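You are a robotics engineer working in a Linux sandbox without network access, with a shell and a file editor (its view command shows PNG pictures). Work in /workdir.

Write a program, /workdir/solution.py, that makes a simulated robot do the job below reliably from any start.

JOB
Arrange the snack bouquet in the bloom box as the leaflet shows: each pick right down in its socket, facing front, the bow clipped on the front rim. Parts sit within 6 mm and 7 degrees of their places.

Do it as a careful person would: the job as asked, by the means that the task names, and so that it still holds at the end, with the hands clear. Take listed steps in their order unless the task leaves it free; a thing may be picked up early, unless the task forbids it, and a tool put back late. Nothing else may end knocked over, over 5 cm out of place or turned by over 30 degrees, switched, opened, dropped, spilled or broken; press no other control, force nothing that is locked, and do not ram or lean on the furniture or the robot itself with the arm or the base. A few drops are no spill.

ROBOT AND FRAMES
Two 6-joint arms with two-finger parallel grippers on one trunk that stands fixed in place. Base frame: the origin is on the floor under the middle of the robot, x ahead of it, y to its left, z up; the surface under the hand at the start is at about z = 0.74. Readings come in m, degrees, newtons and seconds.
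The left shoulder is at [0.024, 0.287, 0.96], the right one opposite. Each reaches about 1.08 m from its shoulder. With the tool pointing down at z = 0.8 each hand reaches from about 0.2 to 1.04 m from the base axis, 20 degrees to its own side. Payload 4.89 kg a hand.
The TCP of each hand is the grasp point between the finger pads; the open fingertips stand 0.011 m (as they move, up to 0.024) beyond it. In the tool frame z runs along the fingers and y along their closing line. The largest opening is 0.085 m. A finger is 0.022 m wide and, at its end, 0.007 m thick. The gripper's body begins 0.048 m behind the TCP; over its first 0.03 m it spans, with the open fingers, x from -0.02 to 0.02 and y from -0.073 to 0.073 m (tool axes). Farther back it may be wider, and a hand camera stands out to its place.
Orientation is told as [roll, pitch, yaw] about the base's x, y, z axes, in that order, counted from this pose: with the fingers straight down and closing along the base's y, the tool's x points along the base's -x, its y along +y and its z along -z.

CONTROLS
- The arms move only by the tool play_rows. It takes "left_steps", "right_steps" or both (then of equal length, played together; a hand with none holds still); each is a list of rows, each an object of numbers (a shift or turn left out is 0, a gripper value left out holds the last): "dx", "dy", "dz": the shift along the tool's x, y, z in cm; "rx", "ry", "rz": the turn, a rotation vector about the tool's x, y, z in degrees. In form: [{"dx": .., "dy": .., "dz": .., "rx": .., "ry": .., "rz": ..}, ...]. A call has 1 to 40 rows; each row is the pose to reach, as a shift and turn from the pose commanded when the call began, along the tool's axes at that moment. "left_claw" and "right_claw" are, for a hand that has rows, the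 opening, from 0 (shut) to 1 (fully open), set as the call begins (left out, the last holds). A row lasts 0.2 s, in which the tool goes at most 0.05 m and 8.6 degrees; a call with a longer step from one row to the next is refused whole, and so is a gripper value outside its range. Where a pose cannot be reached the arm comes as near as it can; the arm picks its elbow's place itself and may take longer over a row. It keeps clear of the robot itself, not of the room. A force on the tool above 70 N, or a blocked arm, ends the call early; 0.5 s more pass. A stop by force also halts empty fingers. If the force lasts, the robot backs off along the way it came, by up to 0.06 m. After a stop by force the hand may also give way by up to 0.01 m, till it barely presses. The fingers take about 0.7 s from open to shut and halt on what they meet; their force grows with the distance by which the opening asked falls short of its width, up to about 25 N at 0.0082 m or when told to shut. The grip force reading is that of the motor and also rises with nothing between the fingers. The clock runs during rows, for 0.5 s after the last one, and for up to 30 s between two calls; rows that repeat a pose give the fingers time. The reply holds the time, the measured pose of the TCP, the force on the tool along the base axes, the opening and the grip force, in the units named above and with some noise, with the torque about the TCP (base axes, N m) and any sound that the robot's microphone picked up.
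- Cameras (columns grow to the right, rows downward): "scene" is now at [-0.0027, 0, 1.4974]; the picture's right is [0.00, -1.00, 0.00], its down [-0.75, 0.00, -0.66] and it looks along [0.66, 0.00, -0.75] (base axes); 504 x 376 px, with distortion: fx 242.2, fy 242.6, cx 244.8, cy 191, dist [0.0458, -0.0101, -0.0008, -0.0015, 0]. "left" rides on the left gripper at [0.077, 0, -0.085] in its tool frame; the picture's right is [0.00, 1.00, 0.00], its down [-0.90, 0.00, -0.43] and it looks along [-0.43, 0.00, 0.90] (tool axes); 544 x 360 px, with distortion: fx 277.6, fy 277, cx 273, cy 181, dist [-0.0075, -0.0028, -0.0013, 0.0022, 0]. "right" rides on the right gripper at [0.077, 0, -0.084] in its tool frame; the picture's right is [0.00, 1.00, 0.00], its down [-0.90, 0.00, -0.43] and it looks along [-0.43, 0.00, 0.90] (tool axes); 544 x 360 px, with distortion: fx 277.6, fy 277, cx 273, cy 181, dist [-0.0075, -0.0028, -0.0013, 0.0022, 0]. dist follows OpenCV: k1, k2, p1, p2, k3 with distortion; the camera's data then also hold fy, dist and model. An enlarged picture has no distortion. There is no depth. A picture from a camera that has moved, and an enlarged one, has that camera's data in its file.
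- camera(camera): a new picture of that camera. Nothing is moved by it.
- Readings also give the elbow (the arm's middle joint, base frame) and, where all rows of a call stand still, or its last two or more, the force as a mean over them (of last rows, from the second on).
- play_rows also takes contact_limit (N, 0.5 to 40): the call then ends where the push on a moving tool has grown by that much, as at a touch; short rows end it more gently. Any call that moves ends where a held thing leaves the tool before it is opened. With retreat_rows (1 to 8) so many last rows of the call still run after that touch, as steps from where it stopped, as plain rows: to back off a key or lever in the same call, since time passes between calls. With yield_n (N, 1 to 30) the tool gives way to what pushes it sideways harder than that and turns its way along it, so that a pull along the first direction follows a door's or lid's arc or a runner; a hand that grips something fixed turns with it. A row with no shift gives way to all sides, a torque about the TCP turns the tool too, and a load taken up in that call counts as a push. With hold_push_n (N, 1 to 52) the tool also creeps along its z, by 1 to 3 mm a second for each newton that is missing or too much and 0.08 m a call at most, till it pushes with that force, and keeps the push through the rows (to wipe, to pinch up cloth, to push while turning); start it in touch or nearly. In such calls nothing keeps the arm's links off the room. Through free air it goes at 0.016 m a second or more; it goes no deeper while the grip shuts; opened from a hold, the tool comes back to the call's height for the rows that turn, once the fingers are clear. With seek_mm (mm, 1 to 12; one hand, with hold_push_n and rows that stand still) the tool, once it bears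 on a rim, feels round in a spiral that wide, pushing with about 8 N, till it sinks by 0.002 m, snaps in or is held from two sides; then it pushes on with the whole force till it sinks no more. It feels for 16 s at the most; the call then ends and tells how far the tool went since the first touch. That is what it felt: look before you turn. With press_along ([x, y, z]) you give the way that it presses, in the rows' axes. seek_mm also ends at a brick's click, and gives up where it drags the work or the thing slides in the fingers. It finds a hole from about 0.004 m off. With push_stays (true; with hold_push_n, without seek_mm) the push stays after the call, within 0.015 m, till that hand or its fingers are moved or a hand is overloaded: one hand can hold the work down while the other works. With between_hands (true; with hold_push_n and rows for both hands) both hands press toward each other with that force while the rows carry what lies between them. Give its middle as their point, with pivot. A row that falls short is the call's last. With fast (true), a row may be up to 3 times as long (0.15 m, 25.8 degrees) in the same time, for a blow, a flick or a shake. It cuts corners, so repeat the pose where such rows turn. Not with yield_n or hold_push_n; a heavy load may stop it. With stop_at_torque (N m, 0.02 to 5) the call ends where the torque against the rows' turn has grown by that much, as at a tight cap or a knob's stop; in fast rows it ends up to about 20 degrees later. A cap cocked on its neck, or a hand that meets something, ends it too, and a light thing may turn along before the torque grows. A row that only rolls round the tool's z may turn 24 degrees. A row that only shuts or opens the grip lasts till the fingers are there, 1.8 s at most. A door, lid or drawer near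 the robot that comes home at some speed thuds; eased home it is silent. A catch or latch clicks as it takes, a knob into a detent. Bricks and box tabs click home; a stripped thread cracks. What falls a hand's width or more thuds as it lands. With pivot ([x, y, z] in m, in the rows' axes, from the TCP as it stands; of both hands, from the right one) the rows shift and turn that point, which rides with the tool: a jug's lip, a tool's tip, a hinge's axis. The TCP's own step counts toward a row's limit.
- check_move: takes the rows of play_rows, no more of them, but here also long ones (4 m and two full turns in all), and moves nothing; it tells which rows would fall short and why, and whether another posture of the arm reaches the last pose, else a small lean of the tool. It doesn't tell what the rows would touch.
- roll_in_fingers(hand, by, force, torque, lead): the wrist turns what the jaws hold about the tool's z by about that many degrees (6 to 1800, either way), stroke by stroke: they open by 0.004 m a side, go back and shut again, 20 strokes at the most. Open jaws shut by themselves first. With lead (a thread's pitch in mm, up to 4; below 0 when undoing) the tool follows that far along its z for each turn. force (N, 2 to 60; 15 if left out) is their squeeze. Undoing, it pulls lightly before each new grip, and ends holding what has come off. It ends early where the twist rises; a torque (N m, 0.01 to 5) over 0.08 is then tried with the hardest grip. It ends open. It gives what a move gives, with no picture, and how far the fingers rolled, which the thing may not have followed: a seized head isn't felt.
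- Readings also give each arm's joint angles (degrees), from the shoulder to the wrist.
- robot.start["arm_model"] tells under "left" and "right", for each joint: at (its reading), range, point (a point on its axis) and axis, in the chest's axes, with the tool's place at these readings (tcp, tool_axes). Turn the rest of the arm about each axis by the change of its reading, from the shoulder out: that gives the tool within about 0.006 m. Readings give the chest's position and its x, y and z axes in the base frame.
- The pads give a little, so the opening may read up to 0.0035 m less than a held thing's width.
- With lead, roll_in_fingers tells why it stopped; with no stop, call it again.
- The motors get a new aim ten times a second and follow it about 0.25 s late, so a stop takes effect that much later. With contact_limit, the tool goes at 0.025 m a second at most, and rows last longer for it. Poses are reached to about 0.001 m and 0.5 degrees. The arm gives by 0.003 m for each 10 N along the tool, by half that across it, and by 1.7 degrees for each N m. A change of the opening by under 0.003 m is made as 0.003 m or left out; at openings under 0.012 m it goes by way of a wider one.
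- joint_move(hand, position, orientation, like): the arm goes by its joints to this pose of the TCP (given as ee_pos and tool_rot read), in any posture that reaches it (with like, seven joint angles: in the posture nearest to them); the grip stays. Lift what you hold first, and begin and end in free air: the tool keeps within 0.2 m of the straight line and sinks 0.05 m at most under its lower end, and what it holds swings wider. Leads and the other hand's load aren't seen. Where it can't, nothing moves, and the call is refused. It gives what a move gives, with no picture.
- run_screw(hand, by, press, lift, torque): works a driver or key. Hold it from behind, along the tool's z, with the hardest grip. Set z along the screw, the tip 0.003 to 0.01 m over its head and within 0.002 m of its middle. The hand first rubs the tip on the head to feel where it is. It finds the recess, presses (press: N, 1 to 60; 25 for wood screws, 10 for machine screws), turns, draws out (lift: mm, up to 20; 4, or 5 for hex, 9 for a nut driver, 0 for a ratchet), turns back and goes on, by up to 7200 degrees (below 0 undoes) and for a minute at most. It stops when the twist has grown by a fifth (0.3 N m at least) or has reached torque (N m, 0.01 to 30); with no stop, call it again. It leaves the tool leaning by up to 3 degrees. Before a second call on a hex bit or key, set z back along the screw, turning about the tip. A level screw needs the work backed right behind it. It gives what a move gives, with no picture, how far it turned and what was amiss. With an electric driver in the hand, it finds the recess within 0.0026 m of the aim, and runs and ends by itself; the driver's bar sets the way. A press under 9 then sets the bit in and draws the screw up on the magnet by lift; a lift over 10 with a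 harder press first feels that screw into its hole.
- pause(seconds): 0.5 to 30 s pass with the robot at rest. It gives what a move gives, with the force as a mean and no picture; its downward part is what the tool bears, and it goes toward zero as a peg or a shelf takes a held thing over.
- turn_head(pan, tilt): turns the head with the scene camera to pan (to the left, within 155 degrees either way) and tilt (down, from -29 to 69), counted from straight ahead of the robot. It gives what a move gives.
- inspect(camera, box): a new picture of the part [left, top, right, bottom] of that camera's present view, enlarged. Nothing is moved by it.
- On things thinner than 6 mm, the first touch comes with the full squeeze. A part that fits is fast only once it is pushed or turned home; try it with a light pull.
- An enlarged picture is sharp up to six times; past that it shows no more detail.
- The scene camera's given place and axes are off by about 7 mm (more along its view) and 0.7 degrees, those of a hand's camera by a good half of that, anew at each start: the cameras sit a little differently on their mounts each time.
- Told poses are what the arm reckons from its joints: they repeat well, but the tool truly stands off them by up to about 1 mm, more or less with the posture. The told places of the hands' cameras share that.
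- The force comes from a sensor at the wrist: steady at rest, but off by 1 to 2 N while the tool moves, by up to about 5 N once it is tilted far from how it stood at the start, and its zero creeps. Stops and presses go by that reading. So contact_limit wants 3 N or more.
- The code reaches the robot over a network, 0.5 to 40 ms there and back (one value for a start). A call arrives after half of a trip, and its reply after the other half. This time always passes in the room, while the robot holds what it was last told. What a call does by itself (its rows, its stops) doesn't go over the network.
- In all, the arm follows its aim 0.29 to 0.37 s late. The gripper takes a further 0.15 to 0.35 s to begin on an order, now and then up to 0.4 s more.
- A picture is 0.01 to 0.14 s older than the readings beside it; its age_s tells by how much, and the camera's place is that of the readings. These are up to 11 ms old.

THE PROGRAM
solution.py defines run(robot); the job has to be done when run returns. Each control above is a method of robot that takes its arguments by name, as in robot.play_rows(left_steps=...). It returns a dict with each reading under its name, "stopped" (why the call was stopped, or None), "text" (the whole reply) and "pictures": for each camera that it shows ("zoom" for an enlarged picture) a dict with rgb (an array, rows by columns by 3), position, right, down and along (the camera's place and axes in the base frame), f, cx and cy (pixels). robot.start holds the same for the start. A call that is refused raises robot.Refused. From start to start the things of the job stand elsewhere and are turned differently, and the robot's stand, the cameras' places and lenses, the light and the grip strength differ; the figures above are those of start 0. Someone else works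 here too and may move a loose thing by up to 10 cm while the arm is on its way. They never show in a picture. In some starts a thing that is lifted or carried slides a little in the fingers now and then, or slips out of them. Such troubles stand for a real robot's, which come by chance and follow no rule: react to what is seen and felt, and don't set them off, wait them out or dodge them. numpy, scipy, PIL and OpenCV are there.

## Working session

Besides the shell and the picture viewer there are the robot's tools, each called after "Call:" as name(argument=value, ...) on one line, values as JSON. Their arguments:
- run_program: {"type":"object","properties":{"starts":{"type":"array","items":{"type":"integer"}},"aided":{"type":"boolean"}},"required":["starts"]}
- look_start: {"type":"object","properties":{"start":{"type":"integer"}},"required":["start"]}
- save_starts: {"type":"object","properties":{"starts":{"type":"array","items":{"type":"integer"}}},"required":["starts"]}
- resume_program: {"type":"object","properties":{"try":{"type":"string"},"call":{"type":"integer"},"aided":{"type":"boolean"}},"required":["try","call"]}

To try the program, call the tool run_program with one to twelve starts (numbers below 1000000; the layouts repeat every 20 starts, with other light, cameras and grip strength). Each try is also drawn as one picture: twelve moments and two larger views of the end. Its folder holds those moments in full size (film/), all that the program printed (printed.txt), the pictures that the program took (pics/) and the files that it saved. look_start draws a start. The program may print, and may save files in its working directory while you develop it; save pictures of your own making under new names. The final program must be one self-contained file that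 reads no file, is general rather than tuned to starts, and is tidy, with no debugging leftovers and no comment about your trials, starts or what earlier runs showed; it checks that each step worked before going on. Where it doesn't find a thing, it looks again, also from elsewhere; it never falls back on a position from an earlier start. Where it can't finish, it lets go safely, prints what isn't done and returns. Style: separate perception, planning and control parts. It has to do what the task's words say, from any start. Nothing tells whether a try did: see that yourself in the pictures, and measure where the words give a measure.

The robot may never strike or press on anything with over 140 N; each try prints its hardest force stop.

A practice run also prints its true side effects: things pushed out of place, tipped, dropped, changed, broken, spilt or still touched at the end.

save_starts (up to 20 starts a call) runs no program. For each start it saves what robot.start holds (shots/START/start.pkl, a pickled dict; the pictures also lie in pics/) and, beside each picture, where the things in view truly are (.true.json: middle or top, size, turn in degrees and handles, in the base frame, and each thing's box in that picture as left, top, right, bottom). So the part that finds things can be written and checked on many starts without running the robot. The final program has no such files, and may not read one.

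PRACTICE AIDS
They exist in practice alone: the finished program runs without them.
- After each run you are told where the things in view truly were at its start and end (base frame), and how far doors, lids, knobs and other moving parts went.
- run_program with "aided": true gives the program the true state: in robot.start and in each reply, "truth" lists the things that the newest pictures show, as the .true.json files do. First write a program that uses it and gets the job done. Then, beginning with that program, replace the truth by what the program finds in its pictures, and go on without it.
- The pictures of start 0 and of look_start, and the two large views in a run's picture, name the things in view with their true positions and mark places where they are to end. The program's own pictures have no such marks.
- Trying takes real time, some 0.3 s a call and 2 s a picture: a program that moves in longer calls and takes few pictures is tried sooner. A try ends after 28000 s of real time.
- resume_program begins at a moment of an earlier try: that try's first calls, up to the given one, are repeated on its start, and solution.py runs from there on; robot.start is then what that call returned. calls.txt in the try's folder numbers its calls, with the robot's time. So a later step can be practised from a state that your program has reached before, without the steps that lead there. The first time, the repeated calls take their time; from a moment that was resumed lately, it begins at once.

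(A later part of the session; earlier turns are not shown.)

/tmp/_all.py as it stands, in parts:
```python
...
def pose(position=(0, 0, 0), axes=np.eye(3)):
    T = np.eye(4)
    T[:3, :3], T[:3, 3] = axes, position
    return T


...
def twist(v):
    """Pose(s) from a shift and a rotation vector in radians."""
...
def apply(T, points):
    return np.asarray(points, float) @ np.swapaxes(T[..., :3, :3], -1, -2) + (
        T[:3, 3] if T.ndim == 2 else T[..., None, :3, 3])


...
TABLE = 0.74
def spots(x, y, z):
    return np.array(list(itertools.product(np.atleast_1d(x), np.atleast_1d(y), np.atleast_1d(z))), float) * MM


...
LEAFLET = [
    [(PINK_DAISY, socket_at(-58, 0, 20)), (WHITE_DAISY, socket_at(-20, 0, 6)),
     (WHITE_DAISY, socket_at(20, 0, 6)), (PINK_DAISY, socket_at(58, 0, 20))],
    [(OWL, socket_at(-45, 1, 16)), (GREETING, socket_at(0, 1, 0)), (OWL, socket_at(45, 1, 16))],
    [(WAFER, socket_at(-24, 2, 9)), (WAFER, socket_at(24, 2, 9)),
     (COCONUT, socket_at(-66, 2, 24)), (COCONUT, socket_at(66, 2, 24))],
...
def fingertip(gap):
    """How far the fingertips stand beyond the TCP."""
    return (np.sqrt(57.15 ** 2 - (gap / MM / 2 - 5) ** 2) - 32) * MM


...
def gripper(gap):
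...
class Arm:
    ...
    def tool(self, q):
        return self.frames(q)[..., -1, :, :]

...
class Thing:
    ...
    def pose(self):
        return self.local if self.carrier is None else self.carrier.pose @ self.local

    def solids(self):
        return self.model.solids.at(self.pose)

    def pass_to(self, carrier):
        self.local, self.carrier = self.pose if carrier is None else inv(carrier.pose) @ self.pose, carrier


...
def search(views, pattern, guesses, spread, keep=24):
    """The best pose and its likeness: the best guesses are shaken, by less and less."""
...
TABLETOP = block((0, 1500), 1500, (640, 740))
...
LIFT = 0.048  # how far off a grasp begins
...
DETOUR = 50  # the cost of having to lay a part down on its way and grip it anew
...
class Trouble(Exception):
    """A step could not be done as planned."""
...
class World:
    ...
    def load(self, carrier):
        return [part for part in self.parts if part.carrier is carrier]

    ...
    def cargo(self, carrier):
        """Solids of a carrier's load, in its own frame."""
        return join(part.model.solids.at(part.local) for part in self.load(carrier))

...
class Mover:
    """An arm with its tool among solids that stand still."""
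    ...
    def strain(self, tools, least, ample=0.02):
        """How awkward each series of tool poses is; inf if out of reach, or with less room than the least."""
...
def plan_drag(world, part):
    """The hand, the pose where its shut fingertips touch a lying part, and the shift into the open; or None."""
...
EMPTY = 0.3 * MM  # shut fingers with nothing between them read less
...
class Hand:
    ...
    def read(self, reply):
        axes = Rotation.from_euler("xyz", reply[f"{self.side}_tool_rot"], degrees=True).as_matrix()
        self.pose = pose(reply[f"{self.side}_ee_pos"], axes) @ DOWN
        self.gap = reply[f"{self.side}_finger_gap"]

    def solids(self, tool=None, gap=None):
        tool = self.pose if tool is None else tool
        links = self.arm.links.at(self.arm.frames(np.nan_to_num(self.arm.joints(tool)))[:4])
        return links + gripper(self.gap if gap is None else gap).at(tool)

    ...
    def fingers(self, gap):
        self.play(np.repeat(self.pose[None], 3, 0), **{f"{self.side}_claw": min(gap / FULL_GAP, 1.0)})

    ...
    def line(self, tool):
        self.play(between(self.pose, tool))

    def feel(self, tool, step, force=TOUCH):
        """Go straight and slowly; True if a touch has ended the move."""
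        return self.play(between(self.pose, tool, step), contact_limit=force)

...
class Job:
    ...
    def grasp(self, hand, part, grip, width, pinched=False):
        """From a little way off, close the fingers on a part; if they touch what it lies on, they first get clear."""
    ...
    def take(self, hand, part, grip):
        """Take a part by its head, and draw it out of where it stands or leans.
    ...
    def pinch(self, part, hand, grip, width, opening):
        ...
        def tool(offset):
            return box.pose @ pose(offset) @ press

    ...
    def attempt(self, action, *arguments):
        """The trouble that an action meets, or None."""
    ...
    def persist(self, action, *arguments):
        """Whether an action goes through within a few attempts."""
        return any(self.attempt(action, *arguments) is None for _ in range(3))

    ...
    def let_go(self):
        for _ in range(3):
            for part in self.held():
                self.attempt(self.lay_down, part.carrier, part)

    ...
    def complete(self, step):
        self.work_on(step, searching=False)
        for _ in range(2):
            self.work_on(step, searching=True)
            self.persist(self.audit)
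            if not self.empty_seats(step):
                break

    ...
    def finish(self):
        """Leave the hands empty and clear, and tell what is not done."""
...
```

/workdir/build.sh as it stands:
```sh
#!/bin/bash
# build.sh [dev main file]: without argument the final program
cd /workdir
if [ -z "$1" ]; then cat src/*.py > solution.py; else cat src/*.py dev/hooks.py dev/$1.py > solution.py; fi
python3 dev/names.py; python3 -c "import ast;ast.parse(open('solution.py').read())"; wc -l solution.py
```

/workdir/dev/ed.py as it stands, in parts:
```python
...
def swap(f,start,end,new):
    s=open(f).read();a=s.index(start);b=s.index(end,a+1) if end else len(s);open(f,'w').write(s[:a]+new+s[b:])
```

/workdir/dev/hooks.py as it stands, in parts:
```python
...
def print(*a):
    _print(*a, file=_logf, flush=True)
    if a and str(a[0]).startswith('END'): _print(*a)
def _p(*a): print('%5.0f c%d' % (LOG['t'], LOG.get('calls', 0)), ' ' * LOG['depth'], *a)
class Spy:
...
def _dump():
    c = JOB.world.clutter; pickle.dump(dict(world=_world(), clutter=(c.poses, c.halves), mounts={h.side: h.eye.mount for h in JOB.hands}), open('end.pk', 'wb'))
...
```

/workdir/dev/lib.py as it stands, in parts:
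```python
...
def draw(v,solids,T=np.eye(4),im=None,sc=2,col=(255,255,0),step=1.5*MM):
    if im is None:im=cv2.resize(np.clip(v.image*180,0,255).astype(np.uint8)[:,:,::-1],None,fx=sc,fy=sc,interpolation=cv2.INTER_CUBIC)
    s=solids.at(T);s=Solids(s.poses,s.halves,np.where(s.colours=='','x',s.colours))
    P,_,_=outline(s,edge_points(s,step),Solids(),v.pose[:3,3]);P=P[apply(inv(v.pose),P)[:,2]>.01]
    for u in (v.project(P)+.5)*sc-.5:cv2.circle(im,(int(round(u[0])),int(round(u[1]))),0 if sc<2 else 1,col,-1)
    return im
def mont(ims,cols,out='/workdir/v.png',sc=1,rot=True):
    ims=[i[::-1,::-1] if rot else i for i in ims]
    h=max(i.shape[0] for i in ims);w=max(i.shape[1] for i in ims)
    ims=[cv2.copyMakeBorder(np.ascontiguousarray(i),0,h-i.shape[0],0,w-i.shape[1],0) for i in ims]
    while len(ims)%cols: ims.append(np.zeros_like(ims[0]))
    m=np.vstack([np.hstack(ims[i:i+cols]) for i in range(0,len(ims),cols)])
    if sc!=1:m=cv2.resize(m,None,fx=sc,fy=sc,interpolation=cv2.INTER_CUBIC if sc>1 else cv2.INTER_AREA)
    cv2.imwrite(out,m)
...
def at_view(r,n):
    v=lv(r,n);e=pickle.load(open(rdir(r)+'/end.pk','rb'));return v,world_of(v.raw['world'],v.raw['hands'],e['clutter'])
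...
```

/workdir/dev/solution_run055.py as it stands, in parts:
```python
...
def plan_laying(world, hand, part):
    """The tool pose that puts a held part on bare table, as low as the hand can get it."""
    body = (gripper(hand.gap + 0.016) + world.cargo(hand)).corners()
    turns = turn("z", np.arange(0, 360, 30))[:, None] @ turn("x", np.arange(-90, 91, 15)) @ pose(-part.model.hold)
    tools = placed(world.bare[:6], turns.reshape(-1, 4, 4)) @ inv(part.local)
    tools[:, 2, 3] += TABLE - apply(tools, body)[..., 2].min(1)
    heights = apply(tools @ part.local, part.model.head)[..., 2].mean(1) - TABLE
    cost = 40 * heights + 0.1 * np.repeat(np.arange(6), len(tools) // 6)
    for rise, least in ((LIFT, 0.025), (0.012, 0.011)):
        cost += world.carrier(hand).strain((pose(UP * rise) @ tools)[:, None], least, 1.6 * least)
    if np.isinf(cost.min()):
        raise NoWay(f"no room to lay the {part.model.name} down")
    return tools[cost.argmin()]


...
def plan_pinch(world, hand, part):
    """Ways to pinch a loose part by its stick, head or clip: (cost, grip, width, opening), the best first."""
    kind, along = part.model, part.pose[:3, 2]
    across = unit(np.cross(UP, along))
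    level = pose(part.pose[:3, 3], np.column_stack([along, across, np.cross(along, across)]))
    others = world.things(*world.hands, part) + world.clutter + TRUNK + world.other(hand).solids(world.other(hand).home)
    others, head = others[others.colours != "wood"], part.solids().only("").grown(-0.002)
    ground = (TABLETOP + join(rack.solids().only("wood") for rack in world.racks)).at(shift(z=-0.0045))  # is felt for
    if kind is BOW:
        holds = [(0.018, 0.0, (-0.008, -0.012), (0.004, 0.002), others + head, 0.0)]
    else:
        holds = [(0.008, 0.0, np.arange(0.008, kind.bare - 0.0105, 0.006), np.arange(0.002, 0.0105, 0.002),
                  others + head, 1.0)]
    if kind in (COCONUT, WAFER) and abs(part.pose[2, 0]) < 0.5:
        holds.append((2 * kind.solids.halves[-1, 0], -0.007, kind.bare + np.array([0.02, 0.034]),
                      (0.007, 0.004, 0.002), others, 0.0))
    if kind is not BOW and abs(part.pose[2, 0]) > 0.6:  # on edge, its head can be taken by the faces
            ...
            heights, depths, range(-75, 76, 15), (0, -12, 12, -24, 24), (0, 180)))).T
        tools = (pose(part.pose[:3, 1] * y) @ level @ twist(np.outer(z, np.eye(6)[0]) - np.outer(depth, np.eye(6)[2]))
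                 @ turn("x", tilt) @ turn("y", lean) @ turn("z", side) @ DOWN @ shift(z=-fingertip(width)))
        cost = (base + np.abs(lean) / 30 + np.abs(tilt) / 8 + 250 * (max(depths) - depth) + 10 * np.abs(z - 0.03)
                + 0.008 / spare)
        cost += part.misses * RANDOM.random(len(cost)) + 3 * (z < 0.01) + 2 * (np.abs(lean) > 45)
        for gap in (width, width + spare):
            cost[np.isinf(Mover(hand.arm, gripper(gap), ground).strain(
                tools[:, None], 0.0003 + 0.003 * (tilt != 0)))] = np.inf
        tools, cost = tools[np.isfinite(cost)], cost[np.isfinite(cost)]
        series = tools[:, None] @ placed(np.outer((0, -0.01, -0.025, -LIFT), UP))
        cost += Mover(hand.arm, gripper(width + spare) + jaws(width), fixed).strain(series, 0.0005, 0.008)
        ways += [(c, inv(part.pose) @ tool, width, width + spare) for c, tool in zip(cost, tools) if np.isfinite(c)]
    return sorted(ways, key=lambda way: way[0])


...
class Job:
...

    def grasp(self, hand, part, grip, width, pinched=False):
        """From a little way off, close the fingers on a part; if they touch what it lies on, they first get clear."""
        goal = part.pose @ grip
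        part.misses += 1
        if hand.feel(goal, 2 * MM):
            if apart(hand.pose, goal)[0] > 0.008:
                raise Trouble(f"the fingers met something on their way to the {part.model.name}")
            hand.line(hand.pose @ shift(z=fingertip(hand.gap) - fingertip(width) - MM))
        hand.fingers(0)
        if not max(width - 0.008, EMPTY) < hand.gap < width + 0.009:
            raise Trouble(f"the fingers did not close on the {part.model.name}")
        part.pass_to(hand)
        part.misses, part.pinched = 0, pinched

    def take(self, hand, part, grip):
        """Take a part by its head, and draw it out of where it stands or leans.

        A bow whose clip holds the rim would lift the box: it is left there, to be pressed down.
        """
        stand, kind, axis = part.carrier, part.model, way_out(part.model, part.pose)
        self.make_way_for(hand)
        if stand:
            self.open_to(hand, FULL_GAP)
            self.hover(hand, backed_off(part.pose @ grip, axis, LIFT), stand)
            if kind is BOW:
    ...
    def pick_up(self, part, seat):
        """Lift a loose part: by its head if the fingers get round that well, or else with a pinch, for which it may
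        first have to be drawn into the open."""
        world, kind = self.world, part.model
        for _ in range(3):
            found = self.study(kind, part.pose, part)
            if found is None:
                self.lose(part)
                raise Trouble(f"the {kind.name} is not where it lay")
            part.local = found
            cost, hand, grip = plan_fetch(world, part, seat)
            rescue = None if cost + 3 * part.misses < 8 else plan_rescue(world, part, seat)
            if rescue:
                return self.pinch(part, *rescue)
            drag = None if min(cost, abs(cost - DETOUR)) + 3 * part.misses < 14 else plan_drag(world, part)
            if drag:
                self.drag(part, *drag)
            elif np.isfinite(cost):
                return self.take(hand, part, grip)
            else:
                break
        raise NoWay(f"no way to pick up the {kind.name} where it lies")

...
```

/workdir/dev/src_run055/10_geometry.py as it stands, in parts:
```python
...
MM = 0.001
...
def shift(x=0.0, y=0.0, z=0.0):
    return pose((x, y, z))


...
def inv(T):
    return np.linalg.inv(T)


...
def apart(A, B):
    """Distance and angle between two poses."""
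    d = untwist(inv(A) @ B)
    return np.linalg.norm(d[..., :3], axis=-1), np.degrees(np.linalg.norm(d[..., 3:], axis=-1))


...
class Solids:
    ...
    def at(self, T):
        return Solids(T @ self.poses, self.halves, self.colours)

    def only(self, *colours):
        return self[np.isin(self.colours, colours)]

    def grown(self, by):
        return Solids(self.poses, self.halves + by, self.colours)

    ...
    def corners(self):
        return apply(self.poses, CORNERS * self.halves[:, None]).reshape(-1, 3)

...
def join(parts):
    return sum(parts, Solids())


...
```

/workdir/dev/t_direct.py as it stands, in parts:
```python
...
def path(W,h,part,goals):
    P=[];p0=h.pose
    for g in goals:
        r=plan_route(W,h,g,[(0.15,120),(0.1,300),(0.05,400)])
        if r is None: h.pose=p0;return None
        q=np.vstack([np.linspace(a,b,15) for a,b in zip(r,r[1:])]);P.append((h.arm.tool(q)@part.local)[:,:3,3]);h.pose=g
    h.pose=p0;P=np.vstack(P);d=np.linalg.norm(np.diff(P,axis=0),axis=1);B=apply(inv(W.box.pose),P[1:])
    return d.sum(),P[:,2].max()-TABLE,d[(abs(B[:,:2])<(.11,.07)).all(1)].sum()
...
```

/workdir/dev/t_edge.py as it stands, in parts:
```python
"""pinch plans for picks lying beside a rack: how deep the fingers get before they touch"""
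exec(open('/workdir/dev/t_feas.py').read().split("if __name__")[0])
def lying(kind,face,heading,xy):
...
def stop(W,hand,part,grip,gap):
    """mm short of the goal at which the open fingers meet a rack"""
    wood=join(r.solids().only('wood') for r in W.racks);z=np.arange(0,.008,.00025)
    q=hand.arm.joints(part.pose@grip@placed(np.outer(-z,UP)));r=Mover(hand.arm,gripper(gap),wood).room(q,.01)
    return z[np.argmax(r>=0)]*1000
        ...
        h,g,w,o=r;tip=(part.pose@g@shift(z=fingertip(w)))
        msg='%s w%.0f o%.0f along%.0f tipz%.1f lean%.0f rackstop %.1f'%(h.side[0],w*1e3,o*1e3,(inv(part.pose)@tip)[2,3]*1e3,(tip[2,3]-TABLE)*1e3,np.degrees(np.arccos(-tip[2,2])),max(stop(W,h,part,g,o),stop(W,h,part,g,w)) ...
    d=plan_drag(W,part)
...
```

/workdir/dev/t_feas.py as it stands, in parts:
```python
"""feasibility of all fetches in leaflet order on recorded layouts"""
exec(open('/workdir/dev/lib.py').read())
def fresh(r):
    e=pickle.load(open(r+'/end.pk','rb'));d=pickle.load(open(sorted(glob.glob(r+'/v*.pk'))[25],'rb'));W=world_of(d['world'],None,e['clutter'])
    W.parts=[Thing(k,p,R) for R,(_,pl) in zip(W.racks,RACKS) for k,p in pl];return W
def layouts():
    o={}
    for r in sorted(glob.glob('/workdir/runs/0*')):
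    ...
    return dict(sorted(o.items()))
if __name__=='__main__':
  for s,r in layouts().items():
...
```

```bash
cd /workdir && cat dev/main_stress.py | head -40; python3 - <<'EOF'
import sys; sys.path.insert(0,'/workdir/dev'); from ed import *
swap(C,'    def grasp(self','    def take(self','''    def grasp(self, hand, part, grip, width, pinched=False):
        """From a little way off, close the fingers on a part.

        They get longer as they close, and are not to scrape over what the part lies on. So they first draw back from a
        touch; for a pinch they feel for one, and shut right up only once they have met the part.
        """
        goal, least = part.pose @ grip, max(width - 0.008, EMPTY)
        narrow = width - 0.01 if pinched and width > 0.02 else width
        growth = shift(z=fingertip(narrow) - fingertip(hand.gap) + MM)
        part.misses += 1
        if hand.feel(goal @ growth if pinched else goal, 2 * MM) or pinched:
            if apart(hand.pose, goal)[0] > 0.009:
                raise Trouble(f"the fingers met something on their way to the {part.model.name}")
            hand.line(hand.pose @ inv(growth))
        if narrow < width:
            hand.fingers(narrow)
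        if hand.gap > least:
            hand.fingers(0)
        if not least < hand.gap < width + 0.009:
            raise Trouble(f"the fingers did not close on the {part.model.name}")
        part.pass_to(hand)
        part.misses, part.pinched = 0, pinched

''')
sub(C,'''            if rescue:
                return self.pinch(part, *rescue)
            drag = None if min(cost, abs(cost - DETOUR)) + 3 * part.misses < 14 else plan_drag(world, part)
            if drag:
                self.drag(part, *drag)
            elif np.isfinite(cost):
''','''            awkward = part.misses % 3 == 2 if rescue else min(cost, abs(cost - DETOUR)) + 3 * part.misses >= 14
            drag = plan_drag(world, part) if awkward else None
            if drag:
                self.drag(part, *drag)
            elif rescue:
                return self.pinch(part, *rescue)
            elif np.isfinite(cost):
''')
sub(L,'''    ground = (TABLETOP + join(rack.solids().only("wood") for rack in world.racks)).at(shift(z=-0.0045))  # is felt for
''','''    boards = join(rack.solids().only("wood") for rack in world.racks)
    ground = (TABLETOP + boards).at(shift(z=-0.0045))  # is felt for
''')
sub(L,'''                tools[:, None], 0.0003 + 0.003 * (tilt != 0)))] = np.inf
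''','''                tools[:, None], 0.0003 + 0.003 * (tilt != 0)))] = np.inf
        shallowest = placed_each
''') if False else None
sub(L,'body = (gripper(hand.gap + 0.016) + world.cargo(hand)).corners()','body = (gripper(hand.gap + 0.016).grown(0.0015) + world.cargo(hand)).corners()')
EOF
sed -n 1,75p src/10_geometry.py
```

```text
# practice only: let held parts fall at random moments, to exercise the recovery
INJ = dict(p=0.0, left=None, rng=None, kinds=None, n=0)
_grasp = Job.grasp
def _gr(s, hand, part, grip, width, pinched=False):
    _grasp(s, hand, part, grip, width, pinched); r = INJ['rng']; INJ['left'] = None
    fresh = not pinched and not getattr(s, 'passing', 0)
    if r.random() < (INJ['kinds'] or {}).get(part.model.name, INJ['p']) * (1 if fresh else 0.2) and INJ['n'] > 0:
        INJ['left'] = r.choice([r.uniform(0.01, 0.25), r.uniform(0.1, 0.8)])
Job.grasp = _gr
_swing = Hand.swing
def _sw(s, q, pace):
    if INJ['left'] is not None and JOB.world.load(s):
        a = s.arm.joints(s.pose); d = np.linalg.norm(np.diff(s.arm.tool(np.linspace(a, q, 20))[:, :3, 3], axis=0), axis=1).sum()
        if d > INJ['left']:
            _swing(s, a + (q - a) * INJ['left'] / d, pace); INJ['left'] = None; INJ['n'] -= 1; part = JOB.world.load(s)[0]
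            INJ['kinds'] = {k: v for k, v in (INJ['kinds'] or {}).items() if k != part.model.name}
            _p('DROP', part.model.name, _short(part.pose)); s.fingers(s.gap + 0.012); raise Trouble('injected drop')
        INJ['left'] -= d
    _swing(s, q, pace)
Hand.swing = _sw
def seed(robot): INJ['rng'] = np.random.default_rng(zlib.crc32(robot.start['pictures']['scene']['rgb'].tobytes()))
_attempt = Job.attempt
def _at(s, *a):
    if LOG['t'] > 3800: raise RuntimeError('time cap')
    return _attempt(s, *a)
Job.attempt = _at
def run(robot):
    t0 = time.process_time(); seed(robot); INJ.update(n=3, p=0.08, kinds={'bow': 0.6})
    try: _run(Spy(robot))
    except Exception: traceback.print_exc(file=_logf); _print('CRASH')
    _dump()
    print('END', [k.name for st in LEAFLET for k, _ in JOB.empty_seats(st)], 'cpu %.0f' % (time.process_time() - t0))
"""Arrange the snack bouquet in the bloom box, in the order that the leaflet gives.

The file has five parts: geometry, models, perception, planning and control.
Lengths are in metres, angles in degrees and poses are 4 x 4 matrices, unless said otherwise.
"""
import contextlib
import copy
import itertools
from dataclasses import dataclass

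import cv2
import numpy as np
from scipy.sparse.csgraph import dijkstra
from scipy.spatial.transform import Rotation

MM = 0.001

# ======================================================================================
# Geometry
# ======================================================================================

CORNERS = np.array(list(itertools.product((-1, 1), repeat=3)), float)


def pose(position=(0, 0, 0), axes=np.eye(3)):
    T = np.eye(4)
    T[:3, :3], T[:3, 3] = axes, position
    return T


def shift(x=0.0, y=0.0, z=0.0):
    return pose((x, y, z))


def twist(v):
    """Pose(s) from a shift and a rotation vector in radians."""
    v = np.asarray(v, float)
    T = np.tile(np.eye(4), v.shape[:-1] + (1, 1))
    T[..., :3, :3] = Rotation.from_rotvec(v[..., 3:].reshape(-1, 3)).as_matrix().reshape(v.shape[:-1] + (3, 3))
    T[..., :3, 3] = v[..., :3]
    return T


def turn(axis, angle):
    """Pose(s) turned about the x, y or z axis."""
    return twist(np.multiply.outer(np.radians(angle), np.eye(6)[3 + "xyz".index(axis)]))


def untwist(T):
    return np.concatenate([T[..., :3, 3], Rotation.from_matrix(T[..., :3, :3]).as_rotvec()], -1)


def inv(T):
    return np.linalg.inv(T)


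def apply(T, points):
    return np.asarray(points, float) @ np.swapaxes(T[..., :3, :3], -1, -2) + (
        T[:3, 3] if T.ndim == 2 else T[..., None, :3, 3])


def unit(v):
    return v / np.maximum(np.linalg.norm(v, axis=-1, keepdims=True), 1e-12)


def apart(A, B):
    """Distance and angle between two poses."""
    d = untwist(inv(A) @ B)
    return np.linalg.norm(d[..., :3], axis=-1), np.degrees(np.linalg.norm(d[..., 3:], axis=-1))


def between(A, B, step=0.01, angle=3.0, most=39):
    """Poses on the straight way from A (left out) to B."""
    length, swing = apart(A, B)
    n = min(int(np.ceil(max(length / step, swing / angle, 1))), most)
```

```bash
cd /workdir && python3 - <<'EOF'
import sys; sys.path.insert(0,'/workdir/dev'); from ed import *
sub(L,'''                tools[:, None], 0.0003 + 0.003 * (tilt != 0)))] = np.inf
''','''                tools[:, None], 0.0003 + 0.003 * (tilt != 0)))] = np.inf
        too_high = twist(np.outer(depth - min(depths) + MM, np.eye(6)[2])) @ tools
        cost += 8 * np.isinf(Mover(hand.arm, gripper(width + spare), boards).strain(too_high[:, None], 0, MM))
''')
EOF
sed -i 's/np.arccos(-tip\[2,2\])/np.arccos(min(-tip[2,2],1))/' dev/t_edge.py
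timeout 500 python3 dev/t_edge.py 40 > /tmp/edge1.txt; diff <(sed 's/leannan/lean0/;s/ | drag.*//' /tmp/edge0.txt) <(sed 's/ | drag.*//' /tmp/edge1.txt)
cat > dev/main_pinch.py <<'EOF'
# practice only: step 1, then lay packets and the bow down and pick them up again
def run(robot):
    job = Job(Spy(robot)); t0 = time.process_time(); W = job.world
    try:
        job.persist(job.survey); _dump()
        job.complete(LEAFLET[0])
        for kind, seat in (LEAFLET[2][0], LEAFLET[2][2], LEAFLET[4][0]):
            _p('=== STRESS', kind.name)
            job.persist(job.fetch, kind, seat, 0); job.let_go()
            job.persist(job.hunt, kind)
            waiting = W.waiting
            W.waiting = lambda k: [p for p in waiting(k) if p.carrier not in W.racks]
            job.complete([(kind, seat)]); del W.waiting
        job.finish.__wrapped__ if 0 else [job.attempt(job.rest, h) for h in job.hands]
    except Exception: traceback.print_exc(file=_logf); _print('CRASH')
    _dump()
    print('END', [p.model.name for p in W.load(W.box)], 'cpu', time.process_time() - t0)
EOF
./build.sh main_pinch
```

```text
unused zlib
unused _run
2401 solution.py
```

Call:
run_program(starts=[106,166,173,174], aided=true)

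```text
start 106: the program ran to its end; ended at 1624 s after 619 calls; force stops 0; side effects: none; picture: runs/058_start106/film.png
truly, at the start (base frame, m): bloom box middle [0.655, -0.036, 0.774], turned -16.0 degrees; pink daisy pick middle [0.604, -0.315, 0.749], turned -144.0 degrees; white daisy pick middle [0.669, -0.199, 0.801], turned -78.0 degrees; white daisy pick middle [0.688, -0.293, 0.801], turned -78.0 degrees; pink daisy pick middle [0.728, -0.187, 0.801], turned -78.0 degrees; owl pick middle [0.792, -0.173, 0.828], turned -78.0 degrees; greeting pick middle [0.753, -0.279, 0.823], turned -78.0 degrees; owl pick middle [0.811, -0.267, 0.828], turned -78.0 degrees; coconut pick middle [0.461, 0.229, 0.837], turned -60.0 degrees; wafer pick middle [0.513, 0.259, 0.848], turned -60.0 degrees; wafer pick middle [0.561, 0.176, 0.848], turned -60.0 degrees; coconut pick middle [0.509, 0.146, 0.837], turned -60.0 degrees; money pick middle [0.568, 0.291, 0.874], turned -60.0 degrees; money pick middle [0.616, 0.207, 0.874], turned -60.0 degrees; money pick middle [0.62, 0.321, 0.874], turned -60.0 degrees; clip-on bow middle [0.611, -0.211, 0.786], turned -78.0 degrees
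truly, at the end (base frame, m): bloom box middle [0.654, -0.033, 0.774], turned -16.0 degrees; pink daisy pick middle [0.712, -0.097, 0.821], turned -20.0 degrees; white daisy pick middle [0.618, -0.07, 0.823], turned -15.0 degrees; white daisy pick middle [0.665, -0.084, 0.823], turned -20.0 degrees; pink daisy pick middle [0.571, -0.056, 0.821], turned -20.0 degrees; owl pick middle [0.794, -0.172, 0.828], turned -78.0 degrees; greeting pick middle [0.755, -0.279, 0.823], turned -78.0 degrees; owl pick middle [0.813, -0.266, 0.828], turned -78.0 degrees; coconut pick middle [0.561, 0.002, 0.852], turned -15.0 degrees; wafer pick middle [0.619, -0.015, 0.869], turned -17.0 degrees; wafer pick middle [0.56, 0.176, 0.848], turned -60.0 degrees; coconut pick middle [0.509, 0.146, 0.837], turned -60.0 degrees; money pick middle [0.568, 0.291, 0.874], turned -60.0 degrees; money pick middle [0.616, 0.207, 0.874], turned -60.0 degrees; money pick middle [0.62, 0.32, 0.874], turned -60.0 degrees; clip-on bow middle [0.637, -0.092, 0.794], turned -16.0 degrees
END ['white daisy', 'pink daisy', 'white daisy', 'pink daisy', 'wafer', 'coconut', 'bow'] cpu 96.659642839

start 166: the program ran to its end; ended at 1666 s after 661 calls; force stops 0; side effects: none; picture: runs/058_start166/film.png
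truly, at the start (base frame, m): bloom box middle [0.655, -0.036, 0.774], turned -16.0 degrees; pink daisy pick middle [0.604, -0.315, 0.749], turned -144.0 degrees; white daisy pick middle [0.669, -0.199, 0.801], turned -78.0 degrees; white daisy pick middle [0.688, -0.293, 0.801], turned -78.0 degrees; pink daisy pick middle [0.728, -0.187, 0.801], turned -78.0 degrees; owl pick middle [0.792, -0.173, 0.828], turned -78.0 degrees; greeting pick middle [0.753, -0.279, 0.823], turned -78.0 degrees; owl pick middle [0.811, -0.267, 0.828], turned -78.0 degrees; coconut pick middle [0.461, 0.229, 0.837], turned -60.0 degrees; wafer pick middle [0.513, 0.259, 0.848], turned -60.0 degrees; wafer pick middle [0.561, 0.176, 0.848], turned -60.0 degrees; coconut pick middle [0.509, 0.146, 0.837], turned -60.0 degrees; money pick middle [0.568, 0.291, 0.874], turned -60.0 degrees; money pick middle [0.616, 0.207, 0.874], turned -60.0 degrees; money pick middle [0.62, 0.321, 0.874], turned -60.0 degrees; clip-on bow middle [0.611, -0.211, 0.786], turned -78.0 degrees
truly, at the end (base frame, m): bloom box middle [0.654, -0.034, 0.774], turned -17.0 degrees; pink daisy pick middle [0.71, -0.099, 0.821], turned -21.0 degrees; white daisy pick middle [0.617, -0.07, 0.823], turned -15.0 degrees; white daisy pick middle [0.664, -0.085, 0.823], turned -18.0 degrees; pink daisy pick middle [0.57, -0.056, 0.821], turned -14.0 degrees; owl pick middle [0.792, -0.173, 0.828], turned -78.0 degrees; greeting pick middle [0.753, -0.279, 0.823], turned -78.0 degrees; owl pick middle [0.812, -0.267, 0.828], turned -78.0 degrees; coconut pick middle [0.561, 0.002, 0.852], turned -17.0 degrees; wafer pick middle [0.618, -0.015, 0.869], turned -17.0 degrees; wafer pick middle [0.561, 0.176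, 0.848], turned -60.0 degrees; coconut pick middle [0.509, 0.146, 0.837], turned -60.0 degrees; money pick middle [0.568, 0.291, 0.874], turned -60.0 degrees; money pick middle [0.616, 0.207, 0.874], turned -60.0 degrees; money pick middle [0.62, 0.32, 0.874], turned -60.0 degrees; clip-on bow middle [0.635, -0.092, 0.795], turned -17.0 degrees
END ['white daisy', 'pink daisy', 'white daisy', 'pink daisy', 'wafer', 'coconut', 'bow'] cpu 105.083711674

start 173: the program ran to its end; ended at 1762 s after 687 calls; force stops 0; side effects: none; picture: runs/058_start173/film.png
truly, at the start (base frame, m): bloom box middle [0.644, -0.098, 0.774], turned 107.0 degrees; pink daisy pick middle [0.62, -0.41, 0.748], turned -9.0 degrees; white daisy pick middle [0.704, -0.303, 0.801], turned -85.0 degrees; white daisy pick middle [0.712, -0.399, 0.801], turned -85.0 degrees; pink daisy pick middle [0.764, -0.298, 0.801], turned -85.0 degrees; owl pick middle [0.829, -0.293, 0.828], turned -85.0 degrees; greeting pick middle [0.778, -0.393, 0.823], turned -85.0 degrees; owl pick middle [0.838, -0.388, 0.828], turned -85.0 degrees; coconut pick middle [0.516, 0.196, 0.837], turned -85.0 degrees; wafer pick middle [0.576, 0.201, 0.848], turned -85.0 degrees; wafer pick middle [0.584, 0.105, 0.848], turned -85.0 degrees; coconut pick middle [0.525, 0.1, 0.837], turned -85.0 degrees; money pick middle [0.639, 0.207, 0.874], turned -85.0 degrees; money pick middle [0.648, 0.111, 0.874], turned -85.0 degrees; money pick middle [0.699, 0.212, 0.874], turned -85.0 degrees; clip-on bow middle [0.646, -0.308, 0.786], turned -85.0 degrees
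truly, at the end (base frame, m): bloom box middle [0.643, -0.098, 0.774], turned 107.0 degrees; pink daisy pick middle [0.665, -0.014, 0.821], turned 106.0 degrees; white daisy pick middle [0.693, -0.109, 0.823], turned 107.0 degrees; white daisy pick middle [0.679, -0.061, 0.823], turned 106.0 degrees; pink daisy pick middle [0.707, -0.155, 0.821], turned 109.0 degrees; owl pick middle [0.829, -0.292, 0.828], turned -85.0 degrees; greeting pick middle [0.778, -0.393, 0.823], turned -85.0 degrees; owl pick middle [0.838, -0.388, 0.828], turned -85.0 degrees; coconut pick middle [0.516, 0.196, 0.837], turned -85.0 degrees; wafer pick middle [0.576, 0.201, 0.848], turned -85.0 degrees; wafer pick middle [0.647, -0.137, 0.869], turned 107.0 degrees; coconut pick middle [0.664, -0.195, 0.852], turned 105.0 degrees; money pick middle [0.639, 0.207, 0.874], turned -85.0 degrees; money pick middle [0.648, 0.111, 0.874], turned -85.0 degrees; money pick middle [0.699, 0.212, 0.874], turned -85.0 degrees; clip-on bow middle [0.702, -0.082, 0.794], turned 106.0 degrees
END ['white daisy', 'pink daisy', 'white daisy', 'pink daisy', 'wafer', 'coconut', 'bow'] cpu 109.59734820199999

start 174: the program ran to its end; ended at 1472 s after 582 calls; force stops 0; side effects: none; picture: runs/058_start174/film.png
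truly, at the start (base frame, m): bloom box middle [0.63, 0.051, 0.774], turned 66.0 degrees; pink daisy pick middle [0.612, -0.321, 0.801], turned -90.0 degrees; white daisy pick middle [0.672, -0.225, 0.801], turned -90.0 degrees; white daisy pick middle [0.65, -0.316, 0.762], turned -160.0 degrees; pink daisy pick middle [0.732, -0.225, 0.801], turned -90.0 degrees; owl pick middle [0.798, -0.225, 0.828], turned -90.0 degrees; greeting pick middle [0.738, -0.321, 0.823], turned -90.0 degrees; owl pick middle [0.797, -0.321, 0.828], turned -90.0 degrees; coconut pick middle [0.531, 0.386, 0.747], turned 21.0 degrees; wafer pick middle [0.64, 0.364, 0.848], turned -85.0 degrees; wafer pick middle [0.648, 0.268, 0.848], turned -85.0 degrees; coconut pick middle [0.59, 0.204, 0.747], turned -90.0 degrees; money pick middle [0.703, 0.369, 0.874], turned -85.0 degrees; money pick middle [0.712, 0.273, 0.874], turned -85.0 degrees; money pick middle [0.763, 0.374, 0.874], turned -85.0 degrees; clip-on bow middle [0.613, -0.225, 0.786], turned -90.0 degrees
truly, at the end (base frame, m): bloom box middle [0.628, 0.051, 0.774], turned 66.0 degrees; pink daisy pick middle [0.639, -0.035, 0.821], turned 69.0 degrees; white daisy pick middle [0.659, 0.01, 0.823], turned 66.0 degrees; white daisy pick middle [0.679, 0.054, 0.823], turned 65.0 degrees; pink daisy pick middle [0.7, 0.099, 0.821], turned 69.0 degrees; owl pick middle [0.799, -0.225, 0.828], turned -90.0 degrees; greeting pick middle [0.739, -0.321, 0.823], turned -90.0 degrees; owl pick middle [0.799, -0.321, 0.828], turned -90.0 degrees; coconut pick middle [0.58, -0.036, 0.852], turned 65.0 degrees; wafer pick middle [0.605, 0.018, 0.869], turned 65.0 degrees; wafer pick middle [0.648, 0.268, 0.848], turned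 -85.0 degrees; coconut pick middle [0.59, 0.204, 0.747], turned -90.0 degrees; money pick middle [0.703, 0.369, 0.874], turned -85.0 degrees; money pick middle [0.712, 0.273, 0.874], turned -85.0 degrees; money pick middle [0.763, 0.374, 0.874], turned -85.0 degrees; clip-on bow middle [0.685, 0.028, 0.794], turned 66.0 degrees
END ['white daisy', 'pink daisy', 'pink daisy', 'white daisy', 'wafer', 'coconut', 'bow'] cpu 85.273803686
```

```bash
cd /workdir; for s in 106 166 173 174; do echo "== $s"; awk '/ pinch | drag |Trouble|STRESS|STOP|SOUND|lay_down/{p=3} p>0{ if ($0 ~ /pinch|drag|Trouble|STRESS|STOP|SOUND|lay_down|touch|closed/) {print; p--} }' runs/058_start$s/log.txt | sed -E 's/([0-9]\.[0-9]{4})[0-9]+/\1/g; s/ +/ /g' | cut -c1-120 | head -48; done
```

```text
== 106
 161 c73 EXC in take Trouble the fingers did not close on the pink daisy
 161 c73 EXC in fill Trouble the fingers did not close on the pink daisy
Trouble: the fingers did not close on the pink daisy.
 178 c80 closed right 7.0 40.8 [1.3, -0.7, -0.2]
 238 c107 touch, left [ 5.26 -0.26 7.15] F [0.2, -0.4, 1.8] gap 0.0077
 458 c195 pinch pink daisy right
 477 c199 touch, left [ 0.66 -0.08 4.24] F [-0.4, 0.1, 0.4] gap 0.0147
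 480 c201 closed right 0.0 30.9 [0.9, 0.1, 1.8]
 486 c203 EXC in pinch Trouble the fingers did not close on the pink daisy
 486 c203 EXC in pick_up Trouble the fingers did not close on the pink daisy
 486 c203 EXC in fill Trouble the fingers did not close on the pink daisy
Trouble: the fingers did not close on the pink daisy.
 499 c210 pinch pink daisy right
 517 c214 touch, left [ 0.33 -0.24 4.01] F [-0.1, 0.2, 0.8] gap 0.0147
 520 c216 closed right 0.0 31.1 [0.6, 0.2, 0.6]
 526 c218 EXC in pinch Trouble the fingers did not close on the pink daisy
 526 c218 EXC in pick_up Trouble the fingers did not close on the pink daisy
 526 c218 EXC in fill Trouble the fingers did not close on the pink daisy
Trouble: the fingers did not close on the pink daisy.
 539 c225 plan_drag pink daisy -> (right <[ 589. -295. 784.] 180>) 
 539 c225 drag pink daisy right
 546 c226 closed right 0.0 27.1 [-0.6, -0.6, -0.9]
 558 c228 touch, left [0.86 0.09 8.33] F [-0.1, 1.6, 1.8] gap 0.0
 600 c243 pinch pink daisy right
 618 c249 closed right 3.5 35.8 [-0.3, 0.6, 0.4]
 659 c265 closed left 7.7 40.2 [3.2, -0.3, 1.2]
 759 c304 === STRESS wafer
 786 c313 closed left 10.9 40.9 [-0.3, 0.5, 0.8]
 789 c314 lay_down left wafer
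 876 c343 pinch wafer left
 903 c349 touch, left [-0.01 -0.43 4.27] F [-0.4, 0.2, 1.5] gap 0.0781
 908 c352 closed left 64.0 36.4 [-0.5, 0.4, 0.0]
 1058 c413 === STRESS coconut
 1081 c420 closed left 13.4 40.7 [-0.8, 0.3, 0.8]
 1084 c421 lay_down left coconut
 1166 c449 pinch coconut left
 1195 c457 touch, left [-0.21 0.34 4.06] F [0.0, -0.3, 1.4] gap 0.0518
 1200 c460 closed left 37.8 34.6 [-0.2, 0.3, 1.1]
 1370 c524 === STRESS bow
 1392 c533 closed right 57.0 40.2 [-0.3, 1.0, 0.4]
 1395 c534 lay_down right bow
 1487 c563 closed right 56.3000 40.0 [-0.6, 1.9, 1.4]
 1534 c583 touch, left [ 1.89 -0.06 0.32] F [-0.5, 1.8, 1.3] gap 0.0563
== 166
 154 c72 EXC in take Trouble the fingers did not close on the pink daisy
 154 c72 EXC in fill Trouble the fingers did not close on the pink daisy
Trouble: the fingers did not close on the pink daisy.
 175 c79 closed right 8.0 24.9 [0.6, -1.1, 1.5]
 232 c105 touch, left [-5.95 0.05 8.3 ] F [-0.8, -0.6, 4.0] gap 0.008
 459 c198 pinch pink daisy right
 473 c202 touch, left [0.37 0.19 3.95] F [0.0, 0.2, 0.6] gap 0.0147
 476 c204 closed right 0.0 15.6 [0.5, 0.0, 1.3]
 481 c206 EXC in pinch Trouble the fingers did not close on the pink daisy
 481 c206 EXC in pick_up Trouble the fingers did not close on the pink daisy
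 481 c206 EXC in fill Trouble the fingers did not close on the pink daisy
Trouble: the fingers did not close on the pink daisy.
 498 c213 pinch pink daisy right
 512 c217 touch, left [-0.39 -0.21 3.65] F [0.5, -0.4, 0.6] gap 0.015
 515 c219 closed right 0.0 15.8 [-0.2, 0.2, 2.8]
 520 c221 EXC in pinch Trouble the fingers did not close on the pink daisy
 520 c221 EXC in pick_up Trouble the fingers did not close on the pink daisy
 520 c221 EXC in fill Trouble the fingers did not close on the pink daisy
Trouble: the fingers did not close on the pink daisy.
 537 c229 plan_drag pink daisy -> (right <[ 591. -293. 784.] 180>) 
 537 c229 drag pink daisy right
 544 c230 closed right 0.0 19.5 [0.0, -0.9, 0.6]
 555 c232 touch, left [-0.71 0.44 10.29] F [0.8, -0.2, 0.3] gap 0.0
 632 c266 pinch pink daisy left
 668 c276 closed left 3.8 20.5 [-0.1, -0.9, 0.0]
 711 c291 closed right 12.3 25.3 [2.7, -2.0, 0.9]
 810 c335 === STRESS wafer
 838 c345 closed left 10.9 24.9 [0.0, -0.4, -0.2]
 842 c346 lay_down left wafer
 927 c374 pinch wafer left
 956 c382 touch, left [0.18 0.29 4.53] F [-0.1, -0.3, 0.9] gap 0.078
 961 c385 closed left 64.0 22.8 [0.0, -0.8, -0.3]
 1106 c445 === STRESS coconut
 1128 c452 closed left 14.0 25.2 [0.3, -0.7, 0.1]
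 1132 c453 lay_down left coconut
 1210 c481 pinch coconut left
 1239 c489 touch, left [-0.24 0.3 3.88] F [0.0, -0.4, 1.0] gap 0.0528
 1243 c492 closed left 37.4000 23.1 [0.4, -0.2, -0.9]
 1411 c559 === STRESS bow
 1433 c568 closed right 56.7 24.7 [-1.3, 0.7, 1.3]
 1436 c569 lay_down right bow
 1446 c572 touch, left [0.25 0.01 0.55] F [-0.3, -0.2, 0.1] gap 0.0567
 1518 c599 closed right 56.7 25.0 [1.1, -0.7, 0.0]
== 173
 160 c73 EXC in take Trouble the fingers did not close on the pink daisy
 160 c73 EXC in fill Trouble the fingers did not close on the pink daisy
Trouble: the fingers did not close on the pink daisy.
 181 c80 closed right 8.1 24.8 [2.4, 0.0, 1.0]
 248 c109 touch, left [-4.16 -0.3 7.29] F [0.2, 0.2, 2.0] gap 0.0081
 478 c200 pinch pink daisy right
 493 c204 touch, left [0.03 0.51 4.38] F [-0.1, -0.4, 0.9] gap 0.0216
 496 c206 closed right 0.0 17.0 [-0.4, -0.1, 0.9]
 501 c208 EXC in pinch Trouble the fingers did not close on the pink daisy
 501 c208 EXC in pick_up Trouble the fingers did not close on the pink daisy
 501 c208 EXC in fill Trouble the fingers did not close on the pink daisy
Trouble: the fingers did not close on the pink daisy.
 522 c216 pinch pink daisy right
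 536 c220 touch, left [-0.34 -0.47 4.27] F [0.4, -0.1, 1.7] gap 0.0224
 539 c222 closed right 0.0 14.6 [0.0, -0.3, 0.9]
 544 c224 EXC in pinch Trouble the fingers did not close on the pink daisy
 544 c224 EXC in pick_up Trouble the fingers did not close on the pink daisy
 544 c224 EXC in fill Trouble the fingers did not close on the pink daisy
Trouble: the fingers did not close on the pink daisy.
 565 c232 plan_drag pink daisy -> (right <[ 618. -437. 784.] 30>) 
 565 c232 drag pink daisy right
 572 c233 closed right 0.0 19.2 [0.4, -0.4, -0.1]
 583 c236 touch, left [-0.48 0.28 8.53] F [0.2, -0.4, 1.3] gap 0.0
 633 c252 pinch pink daisy left
 665 c262 closed left 3.9 21.0 [1.1, -0.3, -0.2]
 702 c275 closed right 14.0 24.7 [2.2, -0.7, 1.7]
 809 c317 === STRESS wafer
 830 c324 closed right 11.2 24.6 [0.0, 0.0, 0.9]
 834 c325 lay_down right wafer
 916 c351 pinch wafer left
 945 c359 touch, left [ 0.27 -0.24 3.65] F [0.6, -0.7, 0.4] gap 0.0781
 949 c362 closed left 64.1000 22.6 [0.7, -0.6, -0.2]
 1082 c419 === STRESS coconut
 1097 c425 closed right 14.0 24.4 [-0.1, 0.0, 1.3]
 1100 c426 lay_down right coconut
 1173 c451 pinch coconut left
 1202 c459 touch, left [ 0.47 -0.8 2.98] F [0.5, -1.4, 0.0] gap 0.0521
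 1206 c462 closed left 37.5 21.6 [0.8, -0.4, -0.5]
 1342 c521 === STRESS bow
 1376 c533 closed left 56.8000 24.4 [2.3, 0.0, 2.1]
 1379 c534 lay_down left bow
 1468 c565 closed right 56.8000 25.1 [1.8, -0.1, 0.1]
Trouble: no room to put the bow in as it is held.
 1495 c577 closed right 56.3000 24.6 [0.4, -0.5, 0.7]
Trouble: no room to put the bow in as it is held.
 1515 c589 closed right 56.3000 24.5 [-0.9, -0.5, 1.8]
 1515 c589 lay_down right bow
 1605 c620 closed right 56.8000 25.5 [-0.1, 0.4, 1.3]
== 174
 316 c137 EXC in take Trouble the fingers did not close on the white daisy
 316 c137 EXC in fill Trouble the fingers did not close on the white daisy
Trouble: the fingers did not close on the white daisy.
 337 c144 closed right 7.9 27.9 [-2.3, 0.1, 3.4]
 397 c169 touch, left [-5.45 0.22 8.08] F [3.0, 1.3, 0.4] gap 0.0079
 487 c199 pinch white daisy right
 506 c205 closed right 4.0 24.0 [1.0, 0.5, 0.3]
 544 c222 closed left 10.8 27.9 [2.7, 2.1, 2.2]
 631 c257 === STRESS wafer
 652 c264 closed left 10.8 28.1 [0.1, -0.1, 0.5]
 656 c265 lay_down left wafer
 741 c294 pinch wafer left
 772 c302 touch, left [-0.1 -0.27 4.68] F [-0.4, -0.4, 1.5] gap 0.0785
 776 c305 closed left 64.1000 23.8 [-0.2, 0.0, -0.1]
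 930 c368 === STRESS coconut
 946 c374 closed left 0.0 23.0 [-0.3, -0.2, 0.3]
 953 c378 EXC in take Trouble the fingers did not close on the coconut
Trouble: the fingers did not close on the coconut.
 969 c385 closed left 0.0 22.5 [-0.4, 0.6, 0.9]
 977 c389 EXC in take Trouble the fingers did not close on the coconut
Trouble: the fingers did not close on the coconut.
Trouble: no grip takes the coconut to its place.
 1033 c411 pinch coconut left
 1054 c419 closed left 37.6 22.3 [-0.2, 0.9, 0.6]
 1099 c437 closed right 14.0 27.2 [2.2, 1.4, 1.8]
 1211 c484 === STRESS bow
 1237 c493 closed right 56.9 27.6 [1.3, -0.5, 3.0]
 1240 c494 lay_down right bow
 1328 c525 closed right 55.5999 27.7 [-3.7, -0.4, 4.2]
 1413 c563 closed right 0.0 22.8 [0.3, 0.0, -0.3]
```

```bash
cd /workdir && cat > /tmp/t1.py <<'EOF'
exec(open('/workdir/dev/t_edge.py').read().split("\nif __name__")[0])
ims=[]
for s in (106,166,173):
    r='/workdir/runs/058_start%d'%s;Ls=open(r+'/log.txt').read().split('\n')
    ks=[i for i,l in enumerate(Ls) if re.search(r' pinch pink',l)]
    for k in ks[:1]:
        n=int(re.search(r'presence v(\d+)',' '.join(Ls[k:k+4]))[1]);v,W=at_view(r,n)
        part=[p for p in W.parts if p.carrier is None][0];h=W.hands[1];tool=h.pose@shift(z=LIFT);g=inv(part.pose)@tool
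        tip=tool@shift(z=fingertip(.008))
        print(s,'n',n,'tipz',round((tip[2,3]-TABLE)*1e3,1),'lean',np.degrees(np.arccos(min(-tip[2,2],1))).round(),'tip in part',((inv(part.pose)@tip)[:3,3]*1e3).round(1),'stick z',((apply(part.pose,spots(0,0,(0,20,49)))[:,2]-TABLE)*1e3).round(1),'face',part.pose[2,:2].round(2),'rackstop',stop(W,h,part,g,h.gap),stop(W,h,part,g,.008))
        R=W.racks[0];print('   in rack',(apply(inv(R.pose)@part.pose,spots(0,0,(0,49)))*1e3).round(1).tolist(),'tip',((inv(R.pose)@tip)[:3,3]*1e3).round(1),'y',(inv(R.pose)@tip)[:3,1].round(2), tru(v,'pink'))
        i=draw(v,part.solids());i=draw(v,R.solids().only('wood'),im=i,col=(0,0,255));i=draw(v,gripper(h.gap)[[0,6]].at(tool),im=i,col=(0,255,0));ims.append(i)
mont(ims,2,sc=.7)
EOF
python3 /tmp/t1.py
```

```text
106 n 56 tipz 10.3 lean 2.0 tip in part [-0.2 -5.8 31.1] stick z [16.7 16.3 15.7] face [-0.03  1.  ] rackstop 4.0 4.0
   in rack [[92.2, -105.9, 16.7], [48.0, -127.0, 15.7]] tip [  64.1 -118.9   10.3] y [ 0.43 -0.9  -0.  ] [[604.0, -315.0, 749.0, -143.0, 91], [570.0, -58.0, 821.0, -21.0, 20]]
166 n 56 tipz 10.5 lean 2.0 tip in part [ 1.3 -5.5 31.5] stick z [17.4 16.6 15.5] face [-0.16  0.99] rackstop 4.0 3.75
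   in rack [[92.0, -107.1, 17.4], [47.5, -127.5, 15.5]] tip [  63.7 -120.5   10.5] y [-0.42  0.91  0.  ] [[604.0, -315.0, 749.0, -144.0, 91], [570.0, -58.0, 821.0, -14.0, 20]]
173 n 56 tipz 9.9 lean 0.0 tip in part [ 0.1 -6.1 31.7] stick z [15.9 15.9 16. ] face [0.07 1.  ] rackstop 4.0 0.0
   in rack [[7.4, -120.3, 15.9], [54.9, -132.1, 16.0]] tip [  38.2 -127.5    9.9] y [0.24 0.97 0.  ] [[620.0, -410.0, 748.0, -9.0, 90], [709.0, -155.0, 821.0, 109.0, 20]]
```

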